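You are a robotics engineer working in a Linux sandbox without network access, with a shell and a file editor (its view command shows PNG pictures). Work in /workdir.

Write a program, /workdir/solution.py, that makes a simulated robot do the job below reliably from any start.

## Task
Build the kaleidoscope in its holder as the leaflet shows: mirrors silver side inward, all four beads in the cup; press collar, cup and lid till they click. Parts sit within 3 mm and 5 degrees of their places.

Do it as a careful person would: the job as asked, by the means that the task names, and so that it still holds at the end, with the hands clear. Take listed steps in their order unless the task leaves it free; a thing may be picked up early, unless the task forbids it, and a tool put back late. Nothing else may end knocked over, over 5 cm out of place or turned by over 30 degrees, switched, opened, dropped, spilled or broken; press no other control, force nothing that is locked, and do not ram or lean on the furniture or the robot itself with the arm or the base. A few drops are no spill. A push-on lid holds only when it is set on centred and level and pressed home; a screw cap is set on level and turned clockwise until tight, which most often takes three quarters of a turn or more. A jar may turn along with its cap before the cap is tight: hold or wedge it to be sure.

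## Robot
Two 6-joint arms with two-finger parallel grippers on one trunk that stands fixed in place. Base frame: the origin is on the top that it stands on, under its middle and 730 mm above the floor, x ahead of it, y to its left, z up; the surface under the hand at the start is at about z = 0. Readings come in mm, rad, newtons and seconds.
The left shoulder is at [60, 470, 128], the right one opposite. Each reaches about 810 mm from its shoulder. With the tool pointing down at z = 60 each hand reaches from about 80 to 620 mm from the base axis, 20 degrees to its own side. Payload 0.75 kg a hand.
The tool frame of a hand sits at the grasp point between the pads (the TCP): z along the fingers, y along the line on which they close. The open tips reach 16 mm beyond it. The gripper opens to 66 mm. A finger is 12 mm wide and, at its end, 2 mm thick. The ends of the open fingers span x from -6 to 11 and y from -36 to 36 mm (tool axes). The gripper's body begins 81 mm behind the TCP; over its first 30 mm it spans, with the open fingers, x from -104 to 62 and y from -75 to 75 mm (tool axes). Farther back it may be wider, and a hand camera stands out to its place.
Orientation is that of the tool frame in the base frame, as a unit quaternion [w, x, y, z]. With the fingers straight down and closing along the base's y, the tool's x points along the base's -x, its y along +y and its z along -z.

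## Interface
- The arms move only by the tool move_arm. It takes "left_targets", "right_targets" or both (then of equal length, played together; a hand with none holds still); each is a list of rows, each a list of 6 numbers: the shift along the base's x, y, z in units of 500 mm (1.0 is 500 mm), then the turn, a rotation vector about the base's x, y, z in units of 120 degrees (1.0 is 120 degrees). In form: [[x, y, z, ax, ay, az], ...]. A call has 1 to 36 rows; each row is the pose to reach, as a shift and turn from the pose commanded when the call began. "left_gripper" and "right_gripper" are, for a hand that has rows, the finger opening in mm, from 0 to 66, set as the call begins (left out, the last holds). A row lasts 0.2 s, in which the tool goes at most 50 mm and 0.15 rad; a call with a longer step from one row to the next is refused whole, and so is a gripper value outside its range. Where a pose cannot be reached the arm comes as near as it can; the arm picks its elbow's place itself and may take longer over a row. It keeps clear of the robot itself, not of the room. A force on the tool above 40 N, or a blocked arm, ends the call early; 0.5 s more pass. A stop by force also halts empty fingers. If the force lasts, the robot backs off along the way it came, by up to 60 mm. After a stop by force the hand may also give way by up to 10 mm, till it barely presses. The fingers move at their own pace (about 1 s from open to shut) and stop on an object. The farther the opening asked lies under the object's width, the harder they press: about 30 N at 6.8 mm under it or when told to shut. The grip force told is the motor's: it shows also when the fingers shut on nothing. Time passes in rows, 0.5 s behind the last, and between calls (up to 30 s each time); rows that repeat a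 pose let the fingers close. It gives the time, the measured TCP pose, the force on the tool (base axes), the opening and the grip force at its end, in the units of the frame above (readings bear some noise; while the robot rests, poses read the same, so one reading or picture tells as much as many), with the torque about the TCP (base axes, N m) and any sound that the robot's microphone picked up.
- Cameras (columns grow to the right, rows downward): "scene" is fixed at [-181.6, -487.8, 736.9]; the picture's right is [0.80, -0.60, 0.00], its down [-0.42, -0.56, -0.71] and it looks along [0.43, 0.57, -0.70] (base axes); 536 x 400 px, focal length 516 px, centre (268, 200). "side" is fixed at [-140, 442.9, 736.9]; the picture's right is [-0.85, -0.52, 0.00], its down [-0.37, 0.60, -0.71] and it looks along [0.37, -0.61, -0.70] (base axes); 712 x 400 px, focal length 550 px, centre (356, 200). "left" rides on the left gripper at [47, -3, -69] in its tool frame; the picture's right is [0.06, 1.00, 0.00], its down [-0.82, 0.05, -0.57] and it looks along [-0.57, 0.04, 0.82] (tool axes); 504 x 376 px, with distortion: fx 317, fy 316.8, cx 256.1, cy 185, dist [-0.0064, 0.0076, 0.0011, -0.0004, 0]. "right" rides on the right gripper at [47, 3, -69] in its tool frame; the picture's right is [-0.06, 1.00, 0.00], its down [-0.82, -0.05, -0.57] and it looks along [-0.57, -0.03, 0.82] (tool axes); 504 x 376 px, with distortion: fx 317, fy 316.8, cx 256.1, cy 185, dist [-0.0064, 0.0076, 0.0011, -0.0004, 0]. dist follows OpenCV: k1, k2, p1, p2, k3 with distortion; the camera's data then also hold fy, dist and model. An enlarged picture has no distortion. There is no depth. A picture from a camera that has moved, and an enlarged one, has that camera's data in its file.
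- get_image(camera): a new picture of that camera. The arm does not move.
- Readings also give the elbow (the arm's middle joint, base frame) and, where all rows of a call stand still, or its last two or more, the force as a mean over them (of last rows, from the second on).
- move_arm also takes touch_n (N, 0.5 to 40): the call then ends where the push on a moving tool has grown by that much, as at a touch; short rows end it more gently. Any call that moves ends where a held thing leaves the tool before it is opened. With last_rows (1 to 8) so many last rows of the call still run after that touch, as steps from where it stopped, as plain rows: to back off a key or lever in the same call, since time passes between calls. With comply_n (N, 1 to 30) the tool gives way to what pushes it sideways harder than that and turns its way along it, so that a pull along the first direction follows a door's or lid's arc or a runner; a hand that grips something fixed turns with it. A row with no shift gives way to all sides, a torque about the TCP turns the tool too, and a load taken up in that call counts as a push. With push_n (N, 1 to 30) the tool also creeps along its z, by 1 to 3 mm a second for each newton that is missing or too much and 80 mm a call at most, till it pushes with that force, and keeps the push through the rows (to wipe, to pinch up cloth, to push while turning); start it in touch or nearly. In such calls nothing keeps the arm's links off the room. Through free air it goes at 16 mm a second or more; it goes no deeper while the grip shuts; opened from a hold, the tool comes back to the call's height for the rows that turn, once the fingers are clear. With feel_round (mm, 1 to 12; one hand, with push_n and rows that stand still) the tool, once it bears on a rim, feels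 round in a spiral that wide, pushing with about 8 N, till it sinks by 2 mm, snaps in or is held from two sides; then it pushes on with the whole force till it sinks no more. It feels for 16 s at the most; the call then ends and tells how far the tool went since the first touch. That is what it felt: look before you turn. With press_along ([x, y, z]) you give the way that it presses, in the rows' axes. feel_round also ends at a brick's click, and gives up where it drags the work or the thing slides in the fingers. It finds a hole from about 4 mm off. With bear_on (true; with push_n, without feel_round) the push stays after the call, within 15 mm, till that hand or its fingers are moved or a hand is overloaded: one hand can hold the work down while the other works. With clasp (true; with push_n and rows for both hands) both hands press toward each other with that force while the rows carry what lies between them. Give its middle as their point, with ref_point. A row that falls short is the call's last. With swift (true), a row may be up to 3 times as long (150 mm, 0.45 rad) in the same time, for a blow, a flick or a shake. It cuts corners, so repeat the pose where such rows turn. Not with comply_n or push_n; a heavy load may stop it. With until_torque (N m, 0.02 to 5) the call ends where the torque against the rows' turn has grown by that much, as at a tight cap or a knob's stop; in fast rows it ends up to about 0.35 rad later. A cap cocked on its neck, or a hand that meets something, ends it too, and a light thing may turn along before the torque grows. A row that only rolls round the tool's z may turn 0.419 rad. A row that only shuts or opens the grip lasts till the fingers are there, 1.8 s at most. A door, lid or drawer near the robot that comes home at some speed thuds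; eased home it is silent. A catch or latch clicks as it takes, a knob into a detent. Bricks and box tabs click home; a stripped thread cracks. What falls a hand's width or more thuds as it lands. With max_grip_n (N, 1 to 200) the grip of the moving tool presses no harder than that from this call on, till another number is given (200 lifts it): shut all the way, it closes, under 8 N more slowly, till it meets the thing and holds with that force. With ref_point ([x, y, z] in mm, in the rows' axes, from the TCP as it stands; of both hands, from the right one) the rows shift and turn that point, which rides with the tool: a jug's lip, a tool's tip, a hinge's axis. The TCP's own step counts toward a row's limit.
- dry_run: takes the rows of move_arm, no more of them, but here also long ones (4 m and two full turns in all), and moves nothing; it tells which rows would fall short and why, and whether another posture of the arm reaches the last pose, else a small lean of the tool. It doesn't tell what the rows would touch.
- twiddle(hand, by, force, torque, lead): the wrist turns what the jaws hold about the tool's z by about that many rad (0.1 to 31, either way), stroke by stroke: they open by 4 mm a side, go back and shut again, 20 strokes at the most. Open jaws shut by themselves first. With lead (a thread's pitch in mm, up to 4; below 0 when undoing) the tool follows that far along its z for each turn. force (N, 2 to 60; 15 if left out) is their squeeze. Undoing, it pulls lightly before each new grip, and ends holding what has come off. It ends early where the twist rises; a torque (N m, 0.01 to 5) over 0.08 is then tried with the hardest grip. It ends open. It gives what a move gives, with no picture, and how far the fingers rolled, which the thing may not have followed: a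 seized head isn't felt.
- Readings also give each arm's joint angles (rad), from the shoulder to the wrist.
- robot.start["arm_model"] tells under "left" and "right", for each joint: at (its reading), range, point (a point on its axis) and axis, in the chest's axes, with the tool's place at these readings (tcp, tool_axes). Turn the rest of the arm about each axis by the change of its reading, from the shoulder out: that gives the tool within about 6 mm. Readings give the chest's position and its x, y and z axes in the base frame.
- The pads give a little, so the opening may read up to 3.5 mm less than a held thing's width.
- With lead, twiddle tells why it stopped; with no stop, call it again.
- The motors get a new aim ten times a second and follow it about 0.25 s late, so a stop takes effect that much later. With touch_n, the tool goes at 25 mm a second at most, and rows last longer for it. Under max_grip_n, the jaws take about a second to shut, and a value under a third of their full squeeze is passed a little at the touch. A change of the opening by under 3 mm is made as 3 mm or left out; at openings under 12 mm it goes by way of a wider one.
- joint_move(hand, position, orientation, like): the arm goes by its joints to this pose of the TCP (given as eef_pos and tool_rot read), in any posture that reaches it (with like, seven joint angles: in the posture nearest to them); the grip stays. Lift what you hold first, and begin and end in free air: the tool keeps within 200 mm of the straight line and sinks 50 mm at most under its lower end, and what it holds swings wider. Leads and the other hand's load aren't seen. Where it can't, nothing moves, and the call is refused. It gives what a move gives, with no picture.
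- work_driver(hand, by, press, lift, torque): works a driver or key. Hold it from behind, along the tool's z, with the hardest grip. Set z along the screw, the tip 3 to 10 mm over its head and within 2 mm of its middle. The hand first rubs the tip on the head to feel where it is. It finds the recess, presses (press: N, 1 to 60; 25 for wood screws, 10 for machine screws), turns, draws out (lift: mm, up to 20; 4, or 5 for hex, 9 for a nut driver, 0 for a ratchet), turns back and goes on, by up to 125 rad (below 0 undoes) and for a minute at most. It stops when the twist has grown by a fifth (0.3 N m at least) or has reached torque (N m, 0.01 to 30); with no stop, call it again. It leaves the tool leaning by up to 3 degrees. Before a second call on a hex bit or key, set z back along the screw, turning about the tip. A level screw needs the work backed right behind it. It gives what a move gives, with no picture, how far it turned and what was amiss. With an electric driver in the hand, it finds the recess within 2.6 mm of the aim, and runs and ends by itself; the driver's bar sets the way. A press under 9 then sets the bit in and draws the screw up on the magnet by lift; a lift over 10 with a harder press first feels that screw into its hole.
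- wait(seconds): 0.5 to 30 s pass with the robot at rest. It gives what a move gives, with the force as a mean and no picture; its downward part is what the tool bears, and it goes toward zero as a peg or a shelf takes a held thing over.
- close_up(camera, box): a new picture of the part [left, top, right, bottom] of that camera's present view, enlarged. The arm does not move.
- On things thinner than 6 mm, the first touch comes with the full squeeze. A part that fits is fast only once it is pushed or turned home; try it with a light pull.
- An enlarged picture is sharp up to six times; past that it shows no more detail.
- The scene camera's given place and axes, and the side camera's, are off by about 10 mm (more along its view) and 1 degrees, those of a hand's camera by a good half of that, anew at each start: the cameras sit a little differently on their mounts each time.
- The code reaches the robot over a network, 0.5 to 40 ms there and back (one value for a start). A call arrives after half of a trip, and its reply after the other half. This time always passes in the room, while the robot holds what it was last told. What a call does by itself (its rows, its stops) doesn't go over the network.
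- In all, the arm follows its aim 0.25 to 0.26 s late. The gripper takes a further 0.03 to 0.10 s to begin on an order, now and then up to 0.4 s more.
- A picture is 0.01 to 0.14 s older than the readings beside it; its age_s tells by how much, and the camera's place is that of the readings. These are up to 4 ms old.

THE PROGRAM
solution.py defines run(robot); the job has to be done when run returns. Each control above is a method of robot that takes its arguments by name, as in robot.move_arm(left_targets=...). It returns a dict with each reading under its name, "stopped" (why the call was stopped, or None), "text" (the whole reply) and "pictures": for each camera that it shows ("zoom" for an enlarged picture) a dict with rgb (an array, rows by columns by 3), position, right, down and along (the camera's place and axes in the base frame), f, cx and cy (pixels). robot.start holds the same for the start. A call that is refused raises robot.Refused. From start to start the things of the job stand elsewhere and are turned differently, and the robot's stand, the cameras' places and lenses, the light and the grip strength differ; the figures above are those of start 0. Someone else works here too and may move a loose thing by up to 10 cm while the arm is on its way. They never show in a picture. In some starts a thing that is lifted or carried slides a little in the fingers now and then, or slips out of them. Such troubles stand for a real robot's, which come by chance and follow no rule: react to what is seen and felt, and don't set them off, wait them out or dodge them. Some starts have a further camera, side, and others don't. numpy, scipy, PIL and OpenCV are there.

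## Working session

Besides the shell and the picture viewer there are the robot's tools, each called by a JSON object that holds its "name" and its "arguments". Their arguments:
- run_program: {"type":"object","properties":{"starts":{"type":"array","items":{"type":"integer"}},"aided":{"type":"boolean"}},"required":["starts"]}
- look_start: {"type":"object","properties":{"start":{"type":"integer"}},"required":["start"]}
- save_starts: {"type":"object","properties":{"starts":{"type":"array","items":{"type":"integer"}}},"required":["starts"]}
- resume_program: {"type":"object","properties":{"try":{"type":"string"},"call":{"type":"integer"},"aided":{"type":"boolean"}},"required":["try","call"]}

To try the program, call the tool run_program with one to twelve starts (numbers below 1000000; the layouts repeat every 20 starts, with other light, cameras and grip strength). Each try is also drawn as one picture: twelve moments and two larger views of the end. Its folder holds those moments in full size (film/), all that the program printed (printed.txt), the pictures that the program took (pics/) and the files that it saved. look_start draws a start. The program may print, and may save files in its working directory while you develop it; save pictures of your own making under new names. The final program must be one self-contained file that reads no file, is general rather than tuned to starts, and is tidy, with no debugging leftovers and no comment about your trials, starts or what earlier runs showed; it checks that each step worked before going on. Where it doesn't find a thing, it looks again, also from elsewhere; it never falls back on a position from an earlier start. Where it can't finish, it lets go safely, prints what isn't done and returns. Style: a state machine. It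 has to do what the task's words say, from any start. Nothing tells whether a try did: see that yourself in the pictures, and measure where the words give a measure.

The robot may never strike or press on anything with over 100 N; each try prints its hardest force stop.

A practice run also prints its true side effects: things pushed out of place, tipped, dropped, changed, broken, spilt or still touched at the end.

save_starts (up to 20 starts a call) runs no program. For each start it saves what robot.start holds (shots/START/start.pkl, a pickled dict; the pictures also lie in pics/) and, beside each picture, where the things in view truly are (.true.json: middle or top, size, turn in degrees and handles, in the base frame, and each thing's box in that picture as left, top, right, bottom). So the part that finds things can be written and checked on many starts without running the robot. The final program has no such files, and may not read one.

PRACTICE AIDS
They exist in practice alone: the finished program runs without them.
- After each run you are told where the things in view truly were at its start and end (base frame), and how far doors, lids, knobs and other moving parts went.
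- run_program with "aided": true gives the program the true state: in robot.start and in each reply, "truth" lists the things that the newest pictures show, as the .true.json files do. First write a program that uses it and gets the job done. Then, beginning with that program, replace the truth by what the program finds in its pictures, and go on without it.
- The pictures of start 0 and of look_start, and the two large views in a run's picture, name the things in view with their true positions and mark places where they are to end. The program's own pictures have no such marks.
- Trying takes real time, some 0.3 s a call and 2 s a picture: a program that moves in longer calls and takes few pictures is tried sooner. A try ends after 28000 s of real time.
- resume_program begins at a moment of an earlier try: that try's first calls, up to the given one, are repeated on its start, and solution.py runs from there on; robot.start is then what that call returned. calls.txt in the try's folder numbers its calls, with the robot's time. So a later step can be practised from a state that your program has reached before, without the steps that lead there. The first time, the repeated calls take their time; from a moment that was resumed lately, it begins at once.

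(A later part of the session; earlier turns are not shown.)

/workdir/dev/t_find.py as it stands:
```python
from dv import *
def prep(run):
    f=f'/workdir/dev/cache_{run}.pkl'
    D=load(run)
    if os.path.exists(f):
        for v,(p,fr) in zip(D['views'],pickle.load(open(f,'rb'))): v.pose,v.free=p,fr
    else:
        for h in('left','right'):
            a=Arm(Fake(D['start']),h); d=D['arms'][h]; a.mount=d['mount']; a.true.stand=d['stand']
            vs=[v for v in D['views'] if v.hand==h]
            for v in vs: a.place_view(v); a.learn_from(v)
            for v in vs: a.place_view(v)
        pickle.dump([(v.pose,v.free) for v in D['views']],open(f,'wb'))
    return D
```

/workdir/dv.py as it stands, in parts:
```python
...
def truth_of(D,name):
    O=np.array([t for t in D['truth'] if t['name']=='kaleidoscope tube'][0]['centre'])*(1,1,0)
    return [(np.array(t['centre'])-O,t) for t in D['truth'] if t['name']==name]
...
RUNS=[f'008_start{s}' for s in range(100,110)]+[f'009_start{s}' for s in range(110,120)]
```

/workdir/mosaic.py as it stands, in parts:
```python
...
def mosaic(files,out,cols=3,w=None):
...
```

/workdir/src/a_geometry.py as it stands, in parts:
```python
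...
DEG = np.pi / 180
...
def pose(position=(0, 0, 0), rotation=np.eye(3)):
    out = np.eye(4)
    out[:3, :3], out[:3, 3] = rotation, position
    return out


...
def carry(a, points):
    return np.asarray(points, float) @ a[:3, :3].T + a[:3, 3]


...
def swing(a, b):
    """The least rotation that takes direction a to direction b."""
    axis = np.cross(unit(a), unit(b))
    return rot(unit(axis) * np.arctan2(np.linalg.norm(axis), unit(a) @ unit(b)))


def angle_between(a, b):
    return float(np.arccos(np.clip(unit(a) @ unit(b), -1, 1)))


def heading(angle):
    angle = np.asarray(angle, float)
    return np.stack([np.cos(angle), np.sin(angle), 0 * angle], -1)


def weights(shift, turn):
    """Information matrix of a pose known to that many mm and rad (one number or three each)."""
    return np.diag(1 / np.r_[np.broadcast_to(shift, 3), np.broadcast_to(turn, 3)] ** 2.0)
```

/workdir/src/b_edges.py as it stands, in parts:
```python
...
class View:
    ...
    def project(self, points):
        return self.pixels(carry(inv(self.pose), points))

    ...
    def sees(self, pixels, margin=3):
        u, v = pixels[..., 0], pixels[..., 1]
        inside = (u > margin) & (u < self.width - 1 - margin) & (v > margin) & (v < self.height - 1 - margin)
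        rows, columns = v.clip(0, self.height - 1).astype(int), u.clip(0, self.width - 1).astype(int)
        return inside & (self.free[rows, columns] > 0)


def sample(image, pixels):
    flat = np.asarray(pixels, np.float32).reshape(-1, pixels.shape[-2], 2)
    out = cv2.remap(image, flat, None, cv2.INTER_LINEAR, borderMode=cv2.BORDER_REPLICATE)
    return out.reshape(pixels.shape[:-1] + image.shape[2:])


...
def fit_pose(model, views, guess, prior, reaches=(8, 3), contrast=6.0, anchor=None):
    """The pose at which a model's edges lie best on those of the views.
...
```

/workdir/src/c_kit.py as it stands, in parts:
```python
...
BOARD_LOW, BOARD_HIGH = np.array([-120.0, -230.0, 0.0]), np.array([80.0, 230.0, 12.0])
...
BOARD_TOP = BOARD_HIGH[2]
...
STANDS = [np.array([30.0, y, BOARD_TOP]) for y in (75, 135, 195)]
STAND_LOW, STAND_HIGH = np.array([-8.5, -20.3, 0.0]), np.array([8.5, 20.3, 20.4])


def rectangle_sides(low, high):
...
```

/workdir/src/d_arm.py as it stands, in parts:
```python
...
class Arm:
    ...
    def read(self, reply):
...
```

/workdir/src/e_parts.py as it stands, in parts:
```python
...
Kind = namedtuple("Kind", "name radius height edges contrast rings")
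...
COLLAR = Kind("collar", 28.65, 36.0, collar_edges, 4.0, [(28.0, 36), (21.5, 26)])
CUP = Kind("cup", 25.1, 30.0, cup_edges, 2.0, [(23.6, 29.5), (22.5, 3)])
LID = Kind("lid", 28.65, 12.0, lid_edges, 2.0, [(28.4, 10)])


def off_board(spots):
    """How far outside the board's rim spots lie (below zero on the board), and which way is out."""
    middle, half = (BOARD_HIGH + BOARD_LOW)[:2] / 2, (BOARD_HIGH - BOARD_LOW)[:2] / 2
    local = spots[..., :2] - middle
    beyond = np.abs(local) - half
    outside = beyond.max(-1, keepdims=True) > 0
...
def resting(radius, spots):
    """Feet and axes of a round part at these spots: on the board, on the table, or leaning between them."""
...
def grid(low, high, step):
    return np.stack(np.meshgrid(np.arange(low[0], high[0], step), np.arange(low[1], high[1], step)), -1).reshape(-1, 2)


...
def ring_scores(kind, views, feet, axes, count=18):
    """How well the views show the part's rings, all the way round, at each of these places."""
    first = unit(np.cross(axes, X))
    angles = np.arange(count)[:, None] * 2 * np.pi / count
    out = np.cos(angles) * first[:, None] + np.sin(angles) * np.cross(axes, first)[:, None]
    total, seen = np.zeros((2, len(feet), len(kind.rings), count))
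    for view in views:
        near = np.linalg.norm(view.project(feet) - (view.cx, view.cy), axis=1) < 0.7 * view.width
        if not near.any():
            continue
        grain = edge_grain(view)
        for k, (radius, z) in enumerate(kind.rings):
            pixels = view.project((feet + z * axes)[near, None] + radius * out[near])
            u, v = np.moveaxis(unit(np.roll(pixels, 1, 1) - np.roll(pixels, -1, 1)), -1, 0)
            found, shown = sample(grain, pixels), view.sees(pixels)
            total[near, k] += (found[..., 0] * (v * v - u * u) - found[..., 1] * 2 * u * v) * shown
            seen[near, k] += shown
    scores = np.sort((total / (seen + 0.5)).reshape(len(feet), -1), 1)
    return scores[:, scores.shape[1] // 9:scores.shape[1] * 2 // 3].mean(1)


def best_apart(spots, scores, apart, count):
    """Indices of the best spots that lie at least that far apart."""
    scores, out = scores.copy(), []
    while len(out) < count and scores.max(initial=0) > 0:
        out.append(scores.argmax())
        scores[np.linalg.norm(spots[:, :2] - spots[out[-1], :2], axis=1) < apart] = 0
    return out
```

View /workdir/pics/m.png

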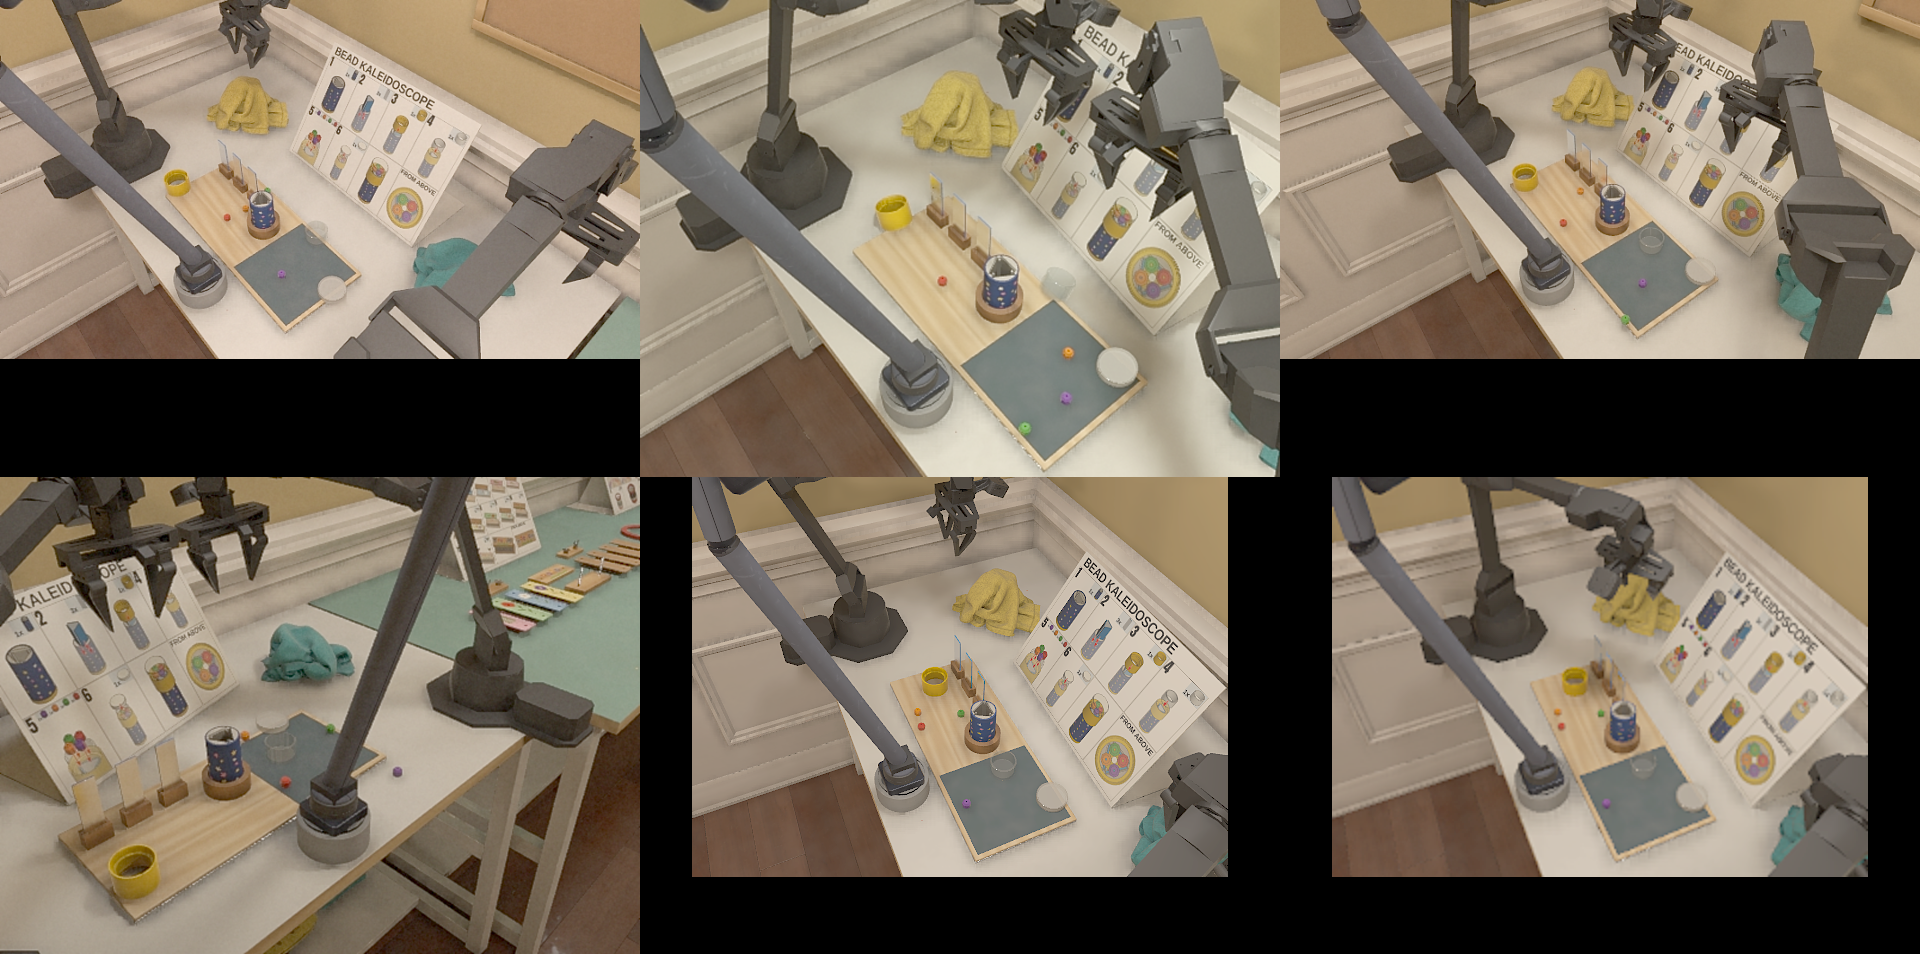

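```bash
cd /workdir; python3 - <<'E'
s=open('src/e_parts.py').read()
s=s.replace('''LID = Kind("lid", 28.65, 12.0, lid_edges, 2.0, [(28.4, 10)])
''','''LID = Kind("lid", 28.65, 12.0, lid_edges, 2.0, [(28.4, 10)])
MIRROR = Kind("mirror", 15.1, 102.0, mirror_edges, 4.0, [])
BEAD = Kind("bead", 8.2, 15.0, None, 0.0, [])

# Least and greatest log ratios of red to green, then of blue to green.
BEAD_COLOURS = {"red": (0.72, 9, -0.75, 0.2), "green": (-9, -0.2, -9, -0.55),
                "orange": (0.56, 1.2, -9, -0.78), "purple": (0.3, 9, 0.25, 9)}
''')
s+='''

def rest_pose(kind, place):
    """The way of resting that comes nearest to this pose."""
    middle = carry(place, Z * kind.height / 2)
    feet, axes = resting(kind.radius, grid(place[:2, 3] - 3, place[:2, 3] + 3.1, 0.25))
    best = np.argmin(np.linalg.norm(feet + axes * kind.height / 2 - middle, axis=1)
                     + 4 * np.linalg.norm(axes - place[:3, 2], axis=1))
    return pose(feet[best], swing(Z, axes[best]))


def find_round(kind, views, spots, taken):
    """The pose of a collar, cup or lid that rests at one of the spots, or None; taken lists other things."""
    feet, axes = resting(kind.radius, spots)
    scores = ring_scores(kind, views, feet, axes)
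    for middle, radius in taken:
        scores[np.linalg.norm(feet[:, :2] - middle[:2], axis=1) < radius + kind.radius - 8] = 0
    fits = []
    for k in best_apart(feet, scores, 4, 4):
        place = pose(feet[k], swing(Z, axes[k]))
        for reach in (3.0, 2.0):
            reach *= max(1.0, views[0].f / views[0].pose[2, 3])
            fit = fit_pose(kind.edges, views, place, weights((4, 4, 0.5), 0.7 * DEG), (reach, 2), kind.contrast)
            place = rest_pose(kind, fit.pose)
        if fit.found >= 70 and fit.share >= 0.5:
            fits.append((fit.share + scores[k], place))
    return max(fits, key=lambda item: item[0])[1] if fits else None


def colour_blobs(view, colour):
    """Rays to the middles of the patches of a bead's colour, and their radii as angles."""
    logs = np.log(cv2.GaussianBlur(view.rgb, (0, 0), 1.0) + 4)
    red, blue, limits = logs[..., 0] - logs[..., 1], logs[..., 2] - logs[..., 1], BEAD_COLOURS[colour]
    mask = (red > limits[0]) & (red < limits[1]) & (blue > limits[2]) & (blue < limits[3]) & (logs.max(2) > 3.3)
    mask = cv2.morphologyEx(mask.astype(np.uint8), cv2.MORPH_CLOSE, np.ones((3, 3), np.uint8))
    hulls = [cv2.moments(cv2.convexHull(c)) for c in cv2.findContours(mask, cv2.RETR_EXTERNAL, cv2.CHAIN_APPROX_SIMPLE)[0]]
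    blobs = np.array([(m["m10"] / m["m00"], m["m01"] / m["m00"], m["m00"]) for m in hulls if m["m00"] > 20]).reshape(-1, 3)
    rays = view.rays(blobs[:, :2])
    return rays, (np.sqrt(blobs[:, 2] / np.pi) + 0.7) / view.f * (rays @ view.pose[:3, 2]) ** 1.5


def find_bead(colour, views, levels, allowed):
    """The pose of the bead that the views agree on, with its foot at one of the levels, or None."""
    sightings = []
    for k, view in enumerate(views):
        for ray, size in zip(*colour_blobs(view, colour)):
            for level in levels:
                distance = (level + BEAD.height / 2 - view.pose[2, 3]) / min(ray[2], -1e-3)
                foot, ratio = view.pose[:3, 3] + distance * ray - Z * BEAD.height / 2, size * distance / BEAD.radius
                if 0.6 < ratio < 1.4 and allowed(foot):
                    sightings.append((k, foot, np.exp(-0.5 * ((ratio - 1) / 0.2) ** 2)))
    best, best_score = None, 0.3
    for _, foot, _ in sightings:
        near = [(spot, worth) for _, spot, worth in sightings if np.linalg.norm(spot - foot) < 5]
        shown = sum(view.sees(view.project(foot + Z * BEAD.height / 2), 8) for view in views)
        score = sum(worth for _, worth in near) / (max(shown, len(near)) + 0.7)
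        if score > best_score:
            best, best_score = pose(np.average([s for s, _ in near], 0, [w ** 3 for _, w in near])), score
    return best


def on_table(foot):
    """Whether a bead's foot at this height agrees with what lies under it."""
    out = off_board(foot)[0]
    return foot[0] < LEAFLET_FOOT + 15 and (out < 2 if foot[2] > BOARD_TOP / 2 else out > BEAD.radius - 4)
'''
s=s.replace("sightings.append((k, foot,","sightings.append((foot,").replace("for k, view in enumerate(views):\n        for ray","for view in views:\n        for ray").replace("for _, foot, _ in sightings","for foot, _ in sightings").replace("for _, spot, worth in sightings","for spot, worth in sightings")
open('src/e_parts.py','w').write(s)
s=open('src/c_kit.py').read()
s=s.replace('''STAND_LOW, STAND_HIGH = np.array([-8.5, -20.3, 0.0]), np.array([8.5, 20.3, 20.4])
''','''STAND_LOW, STAND_HIGH = np.array([-8.5, -20.3, 0.0]), np.array([8.5, 20.3, 20.4])
LEAFLET_FOOT, LEAFLET_LEAN = 135.0, 0.55
''')
open('src/c_kit.py','w').write(s)
E
cat > /tmp/t.py <<'E'
exec(open('dev/t_find.py').read())
for run in RUNS:
    D=prep(run); V=D['views']; t0=time.time(); s=run[-3:]; taken=[(np.zeros(3),36)]
    for kind,name in((COLLAR,'tube collar'),(LID,'frosted lid'),(CUP,'bead cup')):
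        p=find_round(kind,V,grid((-220,-340),(160,340),3.0),taken); c,t=truth_of(D,name)[0]
        if p is None: s+=' | none'; continue
        s+=f' | {carry(p,Z*kind.height/2)-c} t{angle_between(p[:3,2],Z)/DEG-t["tilt"]:+.0f}'; taken.append((p[:3,3],kind.radius))
    B=np.array([c for c,t in truth_of(D,'faceted bead')])
    for col in BEAD_COLOURS:
        p=find_bead(col,V,(0,12),on_table)
        s+=' none' if p is None else f' {np.linalg.norm(B-p[:3,3]-7.5*Z,axis=1).min():.1f}'
    print(s,round(time.time()-t0,1))
E
python3 - < /tmp/t.py
```

```text
100 | [ 0.4   0.77 -0.46] t-0 | [ 0.47 -0.32  2.  ] t-22 | [ 0.26 -0.7   0.  ] t+0 0.5 0.6 1.2 1.5 4.4
101 | [-0.36  0.91  0.  ] t+0 | [ 0.48 -0.97  0.  ] t+0 | [ 0.29 -0.53  0.  ] t+0 0.7 2.5 1.2 1.4 4.3
102 | [-0.26  0.95 -0.6 ] t-3 | [ 0.42 -0.98  0.  ] t+0 | [-0.46  0.62  0.  ] t+0 0.9 1.0 1.5 1.4 4.3
103 | [-0.5   0.97  0.  ] t+0 | [ 0.27 -1.58  0.  ] t+0 | [ 0.54 -0.61  0.  ] t+0 0.6 1.0 0.8 1.2 4.3
104 | [ 1.01  0.35 -0.58] t-0 | [ 0.26 -1.02  0.  ] t+0 | [-0.41 -0.03 -0.19] t-2 1.0 0.9 0.8 1.1 4.3
105 | [ 0.12  1.33 -0.05] t-1 | [ 0.81 -0.58  0.  ] t+0 | [ 0.88 -0.04 -0.  ] t-3 0.6 1.0 0.9 0.9 4.6
106 | [-0.43  0.44  0.  ] t+0 | [ 0.46 -1.14  0.  ] t+0 | [0.55 0.4  0.17] t-1 0.5 0.8 1.0 0.9 4.5
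107 | [-0.19  0.16  0.  ] t+0 | [ 0.71 -1.62  3.43] t+7 | [ 0.17 -0.64  0.  ] t+0 0.8 1.2 0.8 1.2 4.5
108 | [-0.39  0.61  0.  ] t+0 | [ 0.8  -0.95  0.  ] t+0 | [ 0.32 -0.61  0.  ] t+0 0.9 1.6 1.2 1.7 4.5
109 | [0.83 0.4  0.06] t-1 | [ 0.25 -0.95  1.  ] t-20 | [ 0.94 -0.1   0.07] t-2 0.7 1.5 1.3 0.7 4.7
110 | [-0.15  0.37  0.  ] t+0 | [ 0.39 -1.9   0.  ] t+0 | [ 0.06 -0.66  0.  ] t+0 1.0 1.4 0.6 2.3 4.8
111 | [-0.26  0.83  0.  ] t+0 | [-0.04 -1.17  0.1 ] t-0 | [0.82 0.54 0.1 ] t-2 161.6 0.8 1.0 0.8 4.5
112 | [-0.35  0.8   0.  ] t+0 | [ 0.79 -0.51  0.  ] t+0 | [ 0.1  -0.63  0.  ] t+0 0.7 0.8 0.7 1.6 4.7
113 | [-0.52  0.7   0.  ] t+0 | [ 0.57 -1.09  0.  ] t+0 | [ 0.23 -0.63  0.  ] t+0 1.2 1.6 0.9 2.1 4.5
114 | [0.72 1.48 1.15] t+4 | [ 0.52 -1.01  0.  ] t+0 | [ 0.33 -0.42  0.  ] t+0 1.0 1.1 1.2 1.6 4.5
115 | [-0.39  0.99  0.  ] t+0 | [ 0.61 -1.   -0.42] t-1 | [ 0.2  -1.21  0.  ] t+0 0.9 1.5 0.7 1.9 4.7
116 | [-0.16  0.54  0.  ] t+0 | [-0.05 -0.1   0.1 ] t-0 | [ 0.39 -0.53 -0.5 ] t-1 0.6 1.7 0.7 1.5 4.7
117 | [-0.34  0.67  0.  ] t+0 | [ 0.13 -1.44  0.  ] t+0 | [ 0.76  0.34 -0.61] t-2 0.9 1.9 1.1 1.9 4.5
118 | [-0.08  0.58  0.  ] t+0 | [ 0.58 -0.75  0.  ] t+0 | [ 0.01 -0.47  0.  ] t+0 1.4 1.1 1.3 1.2 4.8
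119 | [-0.25  0.93  0.  ] t+0 | [ 0.68 -1.37  0.  ] t+0 | [ 0.87  0.54 -0.34] t-2 1.8 1.1 241.1 1.4 5.0
```

```bash
cd /workdir; cat > /tmp/t.py <<'E'
exec(open('dev/t_find.py').read())
ims=[]
def crop(v,c,r=45,n=250):
    u=v.project(c); h=r*v.f/np.linalg.norm(v.pose[:3,3]-c)
    g=np.linspace(-h,h,n); return sample(v.rgb,u+np.stack(np.meshgrid(g,g),-1)).astype(np.uint8)[:,:,::-1].copy()
for s in(100,107,109):
    D=prep(RUNS[s-100]); c,t=truth_of(D,'frosted lid')[0]; print(s,c,t['tilt'])
    ims+=([crop(v,c) for v in D['views'] if v.sees(v.project(c),10)]*2)[:5]
for s,col in((111,'red'),(119,'orange')):
    D=prep(RUNS[s-100]); p=find_bead(col,D['views'],(0,12),on_table)[:3,3]+7.5*Z; print(p,[c for c,t in truth_of(D,'faceted bead')])
    ims+=([crop(v,p) for v in D['views'] if v.sees(v.project(p),3)]*5)[:2]
    c=truth_of(D,'faceted bead')[0 if col=='red' else 2][0]
    ims+=([crop(v,c) for v in D['views'] if v.sees(v.project(c),3)]*5)[:3]
mosaic(ims,'pics/m.png',5)
E
python3 - < /tmp/t.py
```

```text
100 [  57. -227.   16.] 22
107 [  59. -229.   15.] 20
109 [  67. -213.   17.] 20
[-273.   -207.29    7.5 ] [array([-26.,  80.,  20.]), array([ 74., -80.,  20.]), array([-112., -202.,   20.]), array([-30., -99.,  20.])]
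[-344.73 -121.86    7.5 ] [array([-130.,   90.,    8.]), array([-104., -118.,   20.]), array([-17.,  78.,  20.]), array([68., 11., 20.])]
```

View /workdir/pics/m.png

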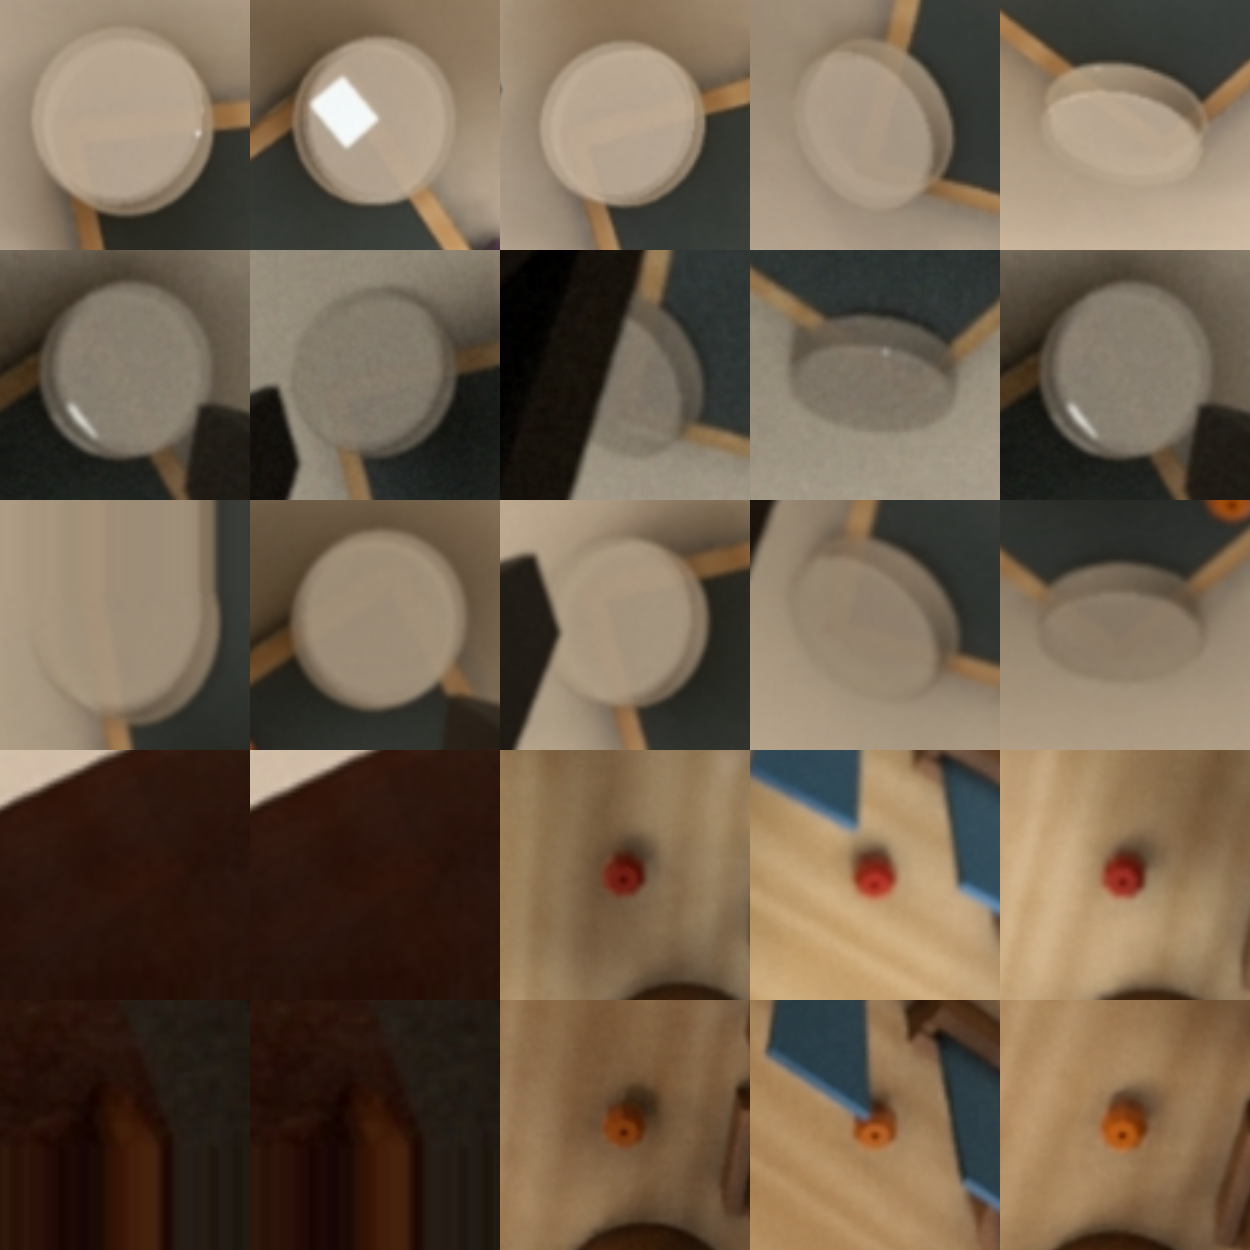

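```bash
cd /workdir; python3 - <<'E'
s=open('src/e_parts.py').read()
a=s.index('def rest_pose'); b=s.index('def colour_blobs')
s=s[:a]+'''def rests_near(kind, middle):
    """Feet and axes of the ways to rest with the middle near this spot; over a corner, the lean is free."""
    out, way = off_board(middle)
    axes = [Z]
    if -kind.radius < out < kind.radius + 8:
        turns = np.arctan2(way[1], way[0]) + np.arange(-75, 76, 15) * DEG
        axes += [np.sin(lean) * side + np.cos(lean) * Z for lean in np.arange(11, 32, 4) * DEG for side in heading(turns)]
    levels = [BOARD_TOP * (out < 4)] + [kind.radius * np.hypot(*axis[:2]) for axis in axes[1:]]
    spots = grid(middle[:2] - 4.5, middle[:2] + 4.6, 1.5)
    feet = [np.c_[spots - axis[:2] * kind.height / 2, np.full(len(spots), z)] for axis, z in zip(axes, levels)]
    return np.concatenate(feet), np.repeat(axes, len(spots), 0)


def fit_round(kind, views, middle):
    """The pose of a collar, cup or lid that rests near this spot, and how well it fits; no pose where it is not."""
    feet, axes = rests_near(kind, middle)
    scores = ring_scores(kind, views, feet, axes)
    reach = 3.0 * max(1.0, views[-1].f / views[-1].pose[2, 3])
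    best = (None, 0.0)
    for k in {np.argmax(scores), np.argmax(np.where(axes[:, 2] == 1, scores, -1))}:
        firm = weights((3, 3, 0.2), 0.2 * DEG) if axes[k, 2] == 1 else weights((3, 3, 0.7), 1.5 * DEG)
        fit = fit_pose(kind.edges, views, pose(feet[k], swing(Z, axes[k])), firm, (reach, 2), kind.contrast)
        if fit.found >= 70 and fit.share >= 0.5 and fit.share + scores[k] > best[1]:
            best = (fit.pose, fit.share + scores[k])
    return best


def find_round(kind, views, taken):
    """The pose of a collar, cup or lid anywhere on the table, or None; taken lists where other things are."""
    feet, axes = resting(kind.radius, grid(AREA_LOW, AREA_HIGH, 3.0))
    scores = ring_scores(kind, views, feet, axes)
    middles = feet + axes * kind.height / 2
    for middle, radius in taken:
        scores[np.linalg.norm(middles[:, :2] - middle[:2], axis=1) < radius + kind.radius - 8] = 0
    fits = [fit_round(kind, views, middles[k]) for k in best_apart(middles, scores, 10, 3)]
    return max(fits, key=lambda fit: fit[1], default=[None])[0]


'''+s[b:]
s=s.replace("len(near)) + 0.7)","len(near)) + 1.2)").replace("best, best_score = None, 0.3","best, best_score = None, 0.25")
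s=s.replace('''    return foot[0] < LEAFLET_FOOT + 15 and (out''','''    inside = np.all(foot[:2] > AREA_LOW) and np.all(foot[:2] < AREA_HIGH)
    return inside and (out''')
open('src/e_parts.py','w').write(s)
s=open('src/c_kit.py').read()
s=s.replace('''LEAFLET_FOOT, LEAFLET_LEAN = 135.0, 0.55
''','''LEAFLET_FOOT, LEAFLET_LEAN = 135.0, 0.55
AREA_LOW, AREA_HIGH = np.array([-230.0, -380.0]), np.array([170.0, 380.0])
''')
open('src/c_kit.py','w').write(s)
E
cat > /tmp/t.py <<'E'
exec(open('dev/t_find.py').read())
for run in RUNS:
    D=prep(run); V=D['views']; t0=time.time(); s=run[-3:]; taken=[(np.zeros(3),36)]
    for kind,name in((COLLAR,'tube collar'),(LID,'frosted lid'),(CUP,'bead cup')):
        p=find_round(kind,V,taken); c,t=truth_of(D,name)[0]
        if p is None: s+=' | none'; continue
        s+=f' | {np.linalg.norm(carry(p,Z*kind.height/2)-c):.1f} t{angle_between(p[:3,2],Z)/DEG-t["tilt"]:+.0f}'; taken.append((p[:3,3],kind.radius))
    B=np.array([c for c,t in truth_of(D,'faceted bead')]); s+=' |'
    for col in BEAD_COLOURS:
        p=find_bead(col,V,(0,12),on_table)
        s+=' none' if p is None else f' {np.linalg.norm(B-p[:3,3]-7.5*Z,axis=1).min():.1f}'
    print(s,round(time.time()-t0,1))
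E
python3 - < /tmp/t.py
```

```text
Traceback (most recent call last):
  File "<stdin>", line 5, in <module>
  File "/workdir/src/e_parts.py", line 146, in find_round
    scores = ring_scores(kind, views, feet, axes)
  File "/workdir/src/e_parts.py", line 100, in ring_scores
    found, shown = sample(grain, pixels), view.sees(pixels)
                   ~~~~~~^^^^^^^^^^^^^^^
  File "/workdir/src/b_edges.py", line 131, in sample
    out = cv2.remap(image, flat, None, cv2.INTER_LINEAR, borderMode=cv2.BORDER_REPLICATE)
cv2.error: OpenCV(4.12.0) /io/opencv/modules/imgproc/src/imgwarp.cpp:1713: error: (-215:Assertion failed) dst.cols < SHRT_MAX && dst.rows < SHRT_MAX && src.cols < SHRT_MAX && src.rows < SHRT_MAX in function 'remap'
```

```bash
cd /workdir; python3 - <<'E'
s=open('src/b_edges.py').read()
s=s.replace('''    out = cv2.remap(image, flat, None, cv2.INTER_LINEAR, borderMode=cv2.BORDER_REPLICATE)
    return out.reshape(''','''    out = [cv2.remap(image, some, None, cv2.INTER_LINEAR, borderMode=cv2.BORDER_REPLICATE)
           for some in np.array_split(flat, len(flat) // 30000 + 1)]
    return np.concatenate(out).reshape(''')
open('src/b_edges.py','w').write(s)
E
python3 - < /tmp/t.py
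```

```text
100 | 0.9 t+1 | 1.1 t+0 | 1.1 t+0 | 0.5 0.6 1.2 1.5 5.4
101 | 1.0 t+0 | 1.1 t+0 | 1.0 t+0 | 0.7 2.5 1.2 1.4 5.3
102 | 0.9 t+1 | 1.2 t+0 | 0.9 t+0 | 0.9 1.0 1.5 1.4 5.2
103 | 1.1 t+0 | 3.3 t+8 | 1.1 t+0 | 0.6 1.0 0.8 1.2 5.5
104 | 1.3 t+1 | 1.0 t+2 | 1.1 t-1 | 1.0 0.9 0.8 1.1 5.6
105 | 1.1 t+1 | 1.1 t+0 | 1.5 t-1 | 0.6 1.0 0.9 0.9 5.7
106 | 0.7 t+0 | 1.3 t+0 | 1.2 t+0 | 0.5 0.8 1.0 0.9 5.3
107 | 0.4 t+0 | 1.0 t-0 | 0.9 t+0 | 0.8 1.2 0.8 1.2 4.9
108 | 0.9 t+0 | 1.3 t+0 | 0.9 t+0 | 0.9 1.6 1.2 1.7 5.5
109 | 0.9 t+1 | 1.3 t-1 | 1.5 t-1 | 0.7 1.5 1.3 0.7 6.3
110 | 0.3 t+0 | 1.8 t+0 | 1.0 t+0 | 1.0 1.4 0.6 2.3 5.8
111 | 0.8 t+1 | 3.2 t-6 | 1.4 t-1 | 0.6 0.8 1.0 0.8 5.6
112 | 0.8 t+0 | 1.2 t+1 | 0.8 t+0 | 0.7 0.8 0.7 1.6 5.3
113 | 0.9 t+0 | 1.3 t+0 | 1.0 t+0 | 1.2 1.6 0.9 2.1 5.5
114 | 1.7 t+2 | 1.1 t+0 | 0.9 t+0 | 1.0 1.1 1.2 1.6 5.7
115 | 1.1 t+1 | 1.1 t-2 | 1.2 t+0 | 0.9 1.5 0.7 1.9 5.9
116 | 0.7 t+0 | 4.6 t-9 | 0.9 t-0 | 0.6 1.7 0.7 1.5 6.1
117 | 1.0 t+1 | 1.4 t+0 | none | 0.9 1.9 1.1 1.9 5.4
118 | 0.7 t+0 | 1.1 t+1 | 0.9 t+0 | 1.4 1.1 1.3 1.2 5.4
119 | 0.9 t+1 | 1.6 t+0 | none | 1.8 1.1 0.7 1.4 5.9
```

```bash
cd /workdir; python3 - <<'E'
s=open('src/e_parts.py').read()
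a=s.index('def rests_near'); b=s.index('def find_round')
s=s[:a]+'''def hooked(kind, middle):
    """Feet and axes of a part that leans over a corner of the board, with its middle near this spot."""
    corner = np.where(middle[:2] > (BOARD_LOW + BOARD_HIGH)[:2] / 2, BOARD_HIGH[:2], BOARD_LOW[:2])
    if np.linalg.norm(middle[:2] - corner) > kind.radius + 6:
        return np.zeros((2, 0, 3))
    turns = np.arctan2(*np.sign(corner)[::-1]) + np.arange(-60, 61, 12) * DEG
    axes = np.array([np.sin(lean) * way + np.cos(lean) * Z for lean in np.arange(12, 29, 4) * DEG for way in heading(turns)])
    spots = grid(middle[:2] - 4.5, middle[:2] + 4.6, 1.5)
    feet = [np.c_[spots - axis[:2] * kind.height / 2, np.full(len(spots), kind.radius * np.hypot(*axis[:2]))] for axis in axes]
    return np.concatenate(feet), np.repeat(axes, len(spots), 0)


def fit_round(kind, views, middle):
    """The pose of a collar, cup or lid that rests near this spot, and how well it fits; no pose where it is not."""
    reach = 3.0 * max(1.0, views[-1].f / views[-1].pose[2, 3])
    feet, axes = resting(kind.radius, grid(middle[:2] - 12, middle[:2] + 12.1, 1.0))
    level = axes[:, 2] == 1
    best = (None, 0.0)
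    for feet, axes, lean in ((feet[level], axes[level], 0.2), (feet[~level], axes[~level], 1.5), (*hooked(kind, middle), 2.5)):
        scores = ring_scores(kind, views, feet, axes) if len(feet) else np.zeros(0)
        for k in best_apart(feet, scores, 2.5, 3):
            fit = fit_pose(kind.edges, views, pose(feet[k], swing(Z, axes[k])), weights((3, 3, lean / 2), lean * DEG),
                           (reach, 2), kind.contrast)
            worth = fit.share - 0.01 * lean
            if fit.found >= 70 and worth > max(best[1], 0.48):
                best = (fit.pose, worth)
    return best


'''+s[b:]
open('src/e_parts.py','w').write(s)
E
python3 - < /tmp/t.py
```

```text
100 | 0.9 t+1 | 1.0 t-0 | 1.0 t+0 | 0.5 0.6 1.2 1.5 7.8
101 | 1.0 t+0 | 1.1 t+0 | 0.9 t+0 | 0.7 2.5 1.2 1.4 6.5
102 | 0.9 t+1 | 1.2 t+0 | 0.9 t+0 | 0.9 1.0 1.5 1.4 7.1
103 | 1.1 t+0 | 1.5 t+0 | 1.0 t+0 | 0.6 1.0 0.8 1.2 7.1
104 | 1.4 t+1 | 1.0 t+0 | 1.1 t-1 | 1.0 0.9 0.8 1.1 6.2
105 | 1.1 t+1 | 1.2 t+0 | 1.5 t-1 | 0.6 1.0 0.9 0.9 7.2
106 | 0.6 t+0 | 1.3 t+0 | 1.2 t-0 | 0.5 0.8 1.0 0.9 7.2
107 | 0.3 t+0 | 1.0 t-0 | 0.8 t+0 | 0.8 1.2 0.8 1.2 7.0
108 | 0.9 t+0 | 1.3 t+0 | 0.8 t+0 | 0.9 1.6 1.2 1.7 6.6
109 | 0.9 t+1 | 1.4 t-1 | 1.5 t-1 | 0.7 1.5 1.3 0.7 8.8
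110 | 0.3 t+0 | 1.8 t+0 | 0.9 t+0 | 1.0 1.4 0.6 2.3 7.4
111 | 0.8 t+1 | 1.3 t-1 | 1.4 t-1 | 0.6 0.8 1.0 0.8 7.7
112 | 0.8 t+0 | 1.2 t+1 | 0.8 t+0 | 0.7 0.8 0.7 1.6 6.8
113 | 0.9 t+0 | 1.3 t+0 | 0.9 t+0 | 1.2 1.6 0.9 2.1 6.5
114 | 1.6 t+2 | 1.1 t+0 | 0.8 t+0 | 1.0 1.1 1.2 1.6 7.0
115 | 1.1 t+1 | 1.2 t-2 | 1.3 t+0 | 0.9 1.5 0.7 1.9 7.8
116 | 0.7 t+0 | 1.0 t-1 | 0.9 t-0 | 0.6 1.7 0.7 1.5 6.8
117 | 0.9 t+1 | 1.5 t+0 | 0.9 t-1 | 0.9 1.9 1.1 1.9 6.5
118 | 0.7 t+0 | 1.1 t+1 | 0.7 t+0 | 1.4 1.1 1.3 1.2 6.2
119 | 0.9 t+1 | 1.6 t+0 | 1.3 t-1 | 1.8 1.1 0.7 1.4 7.2
```

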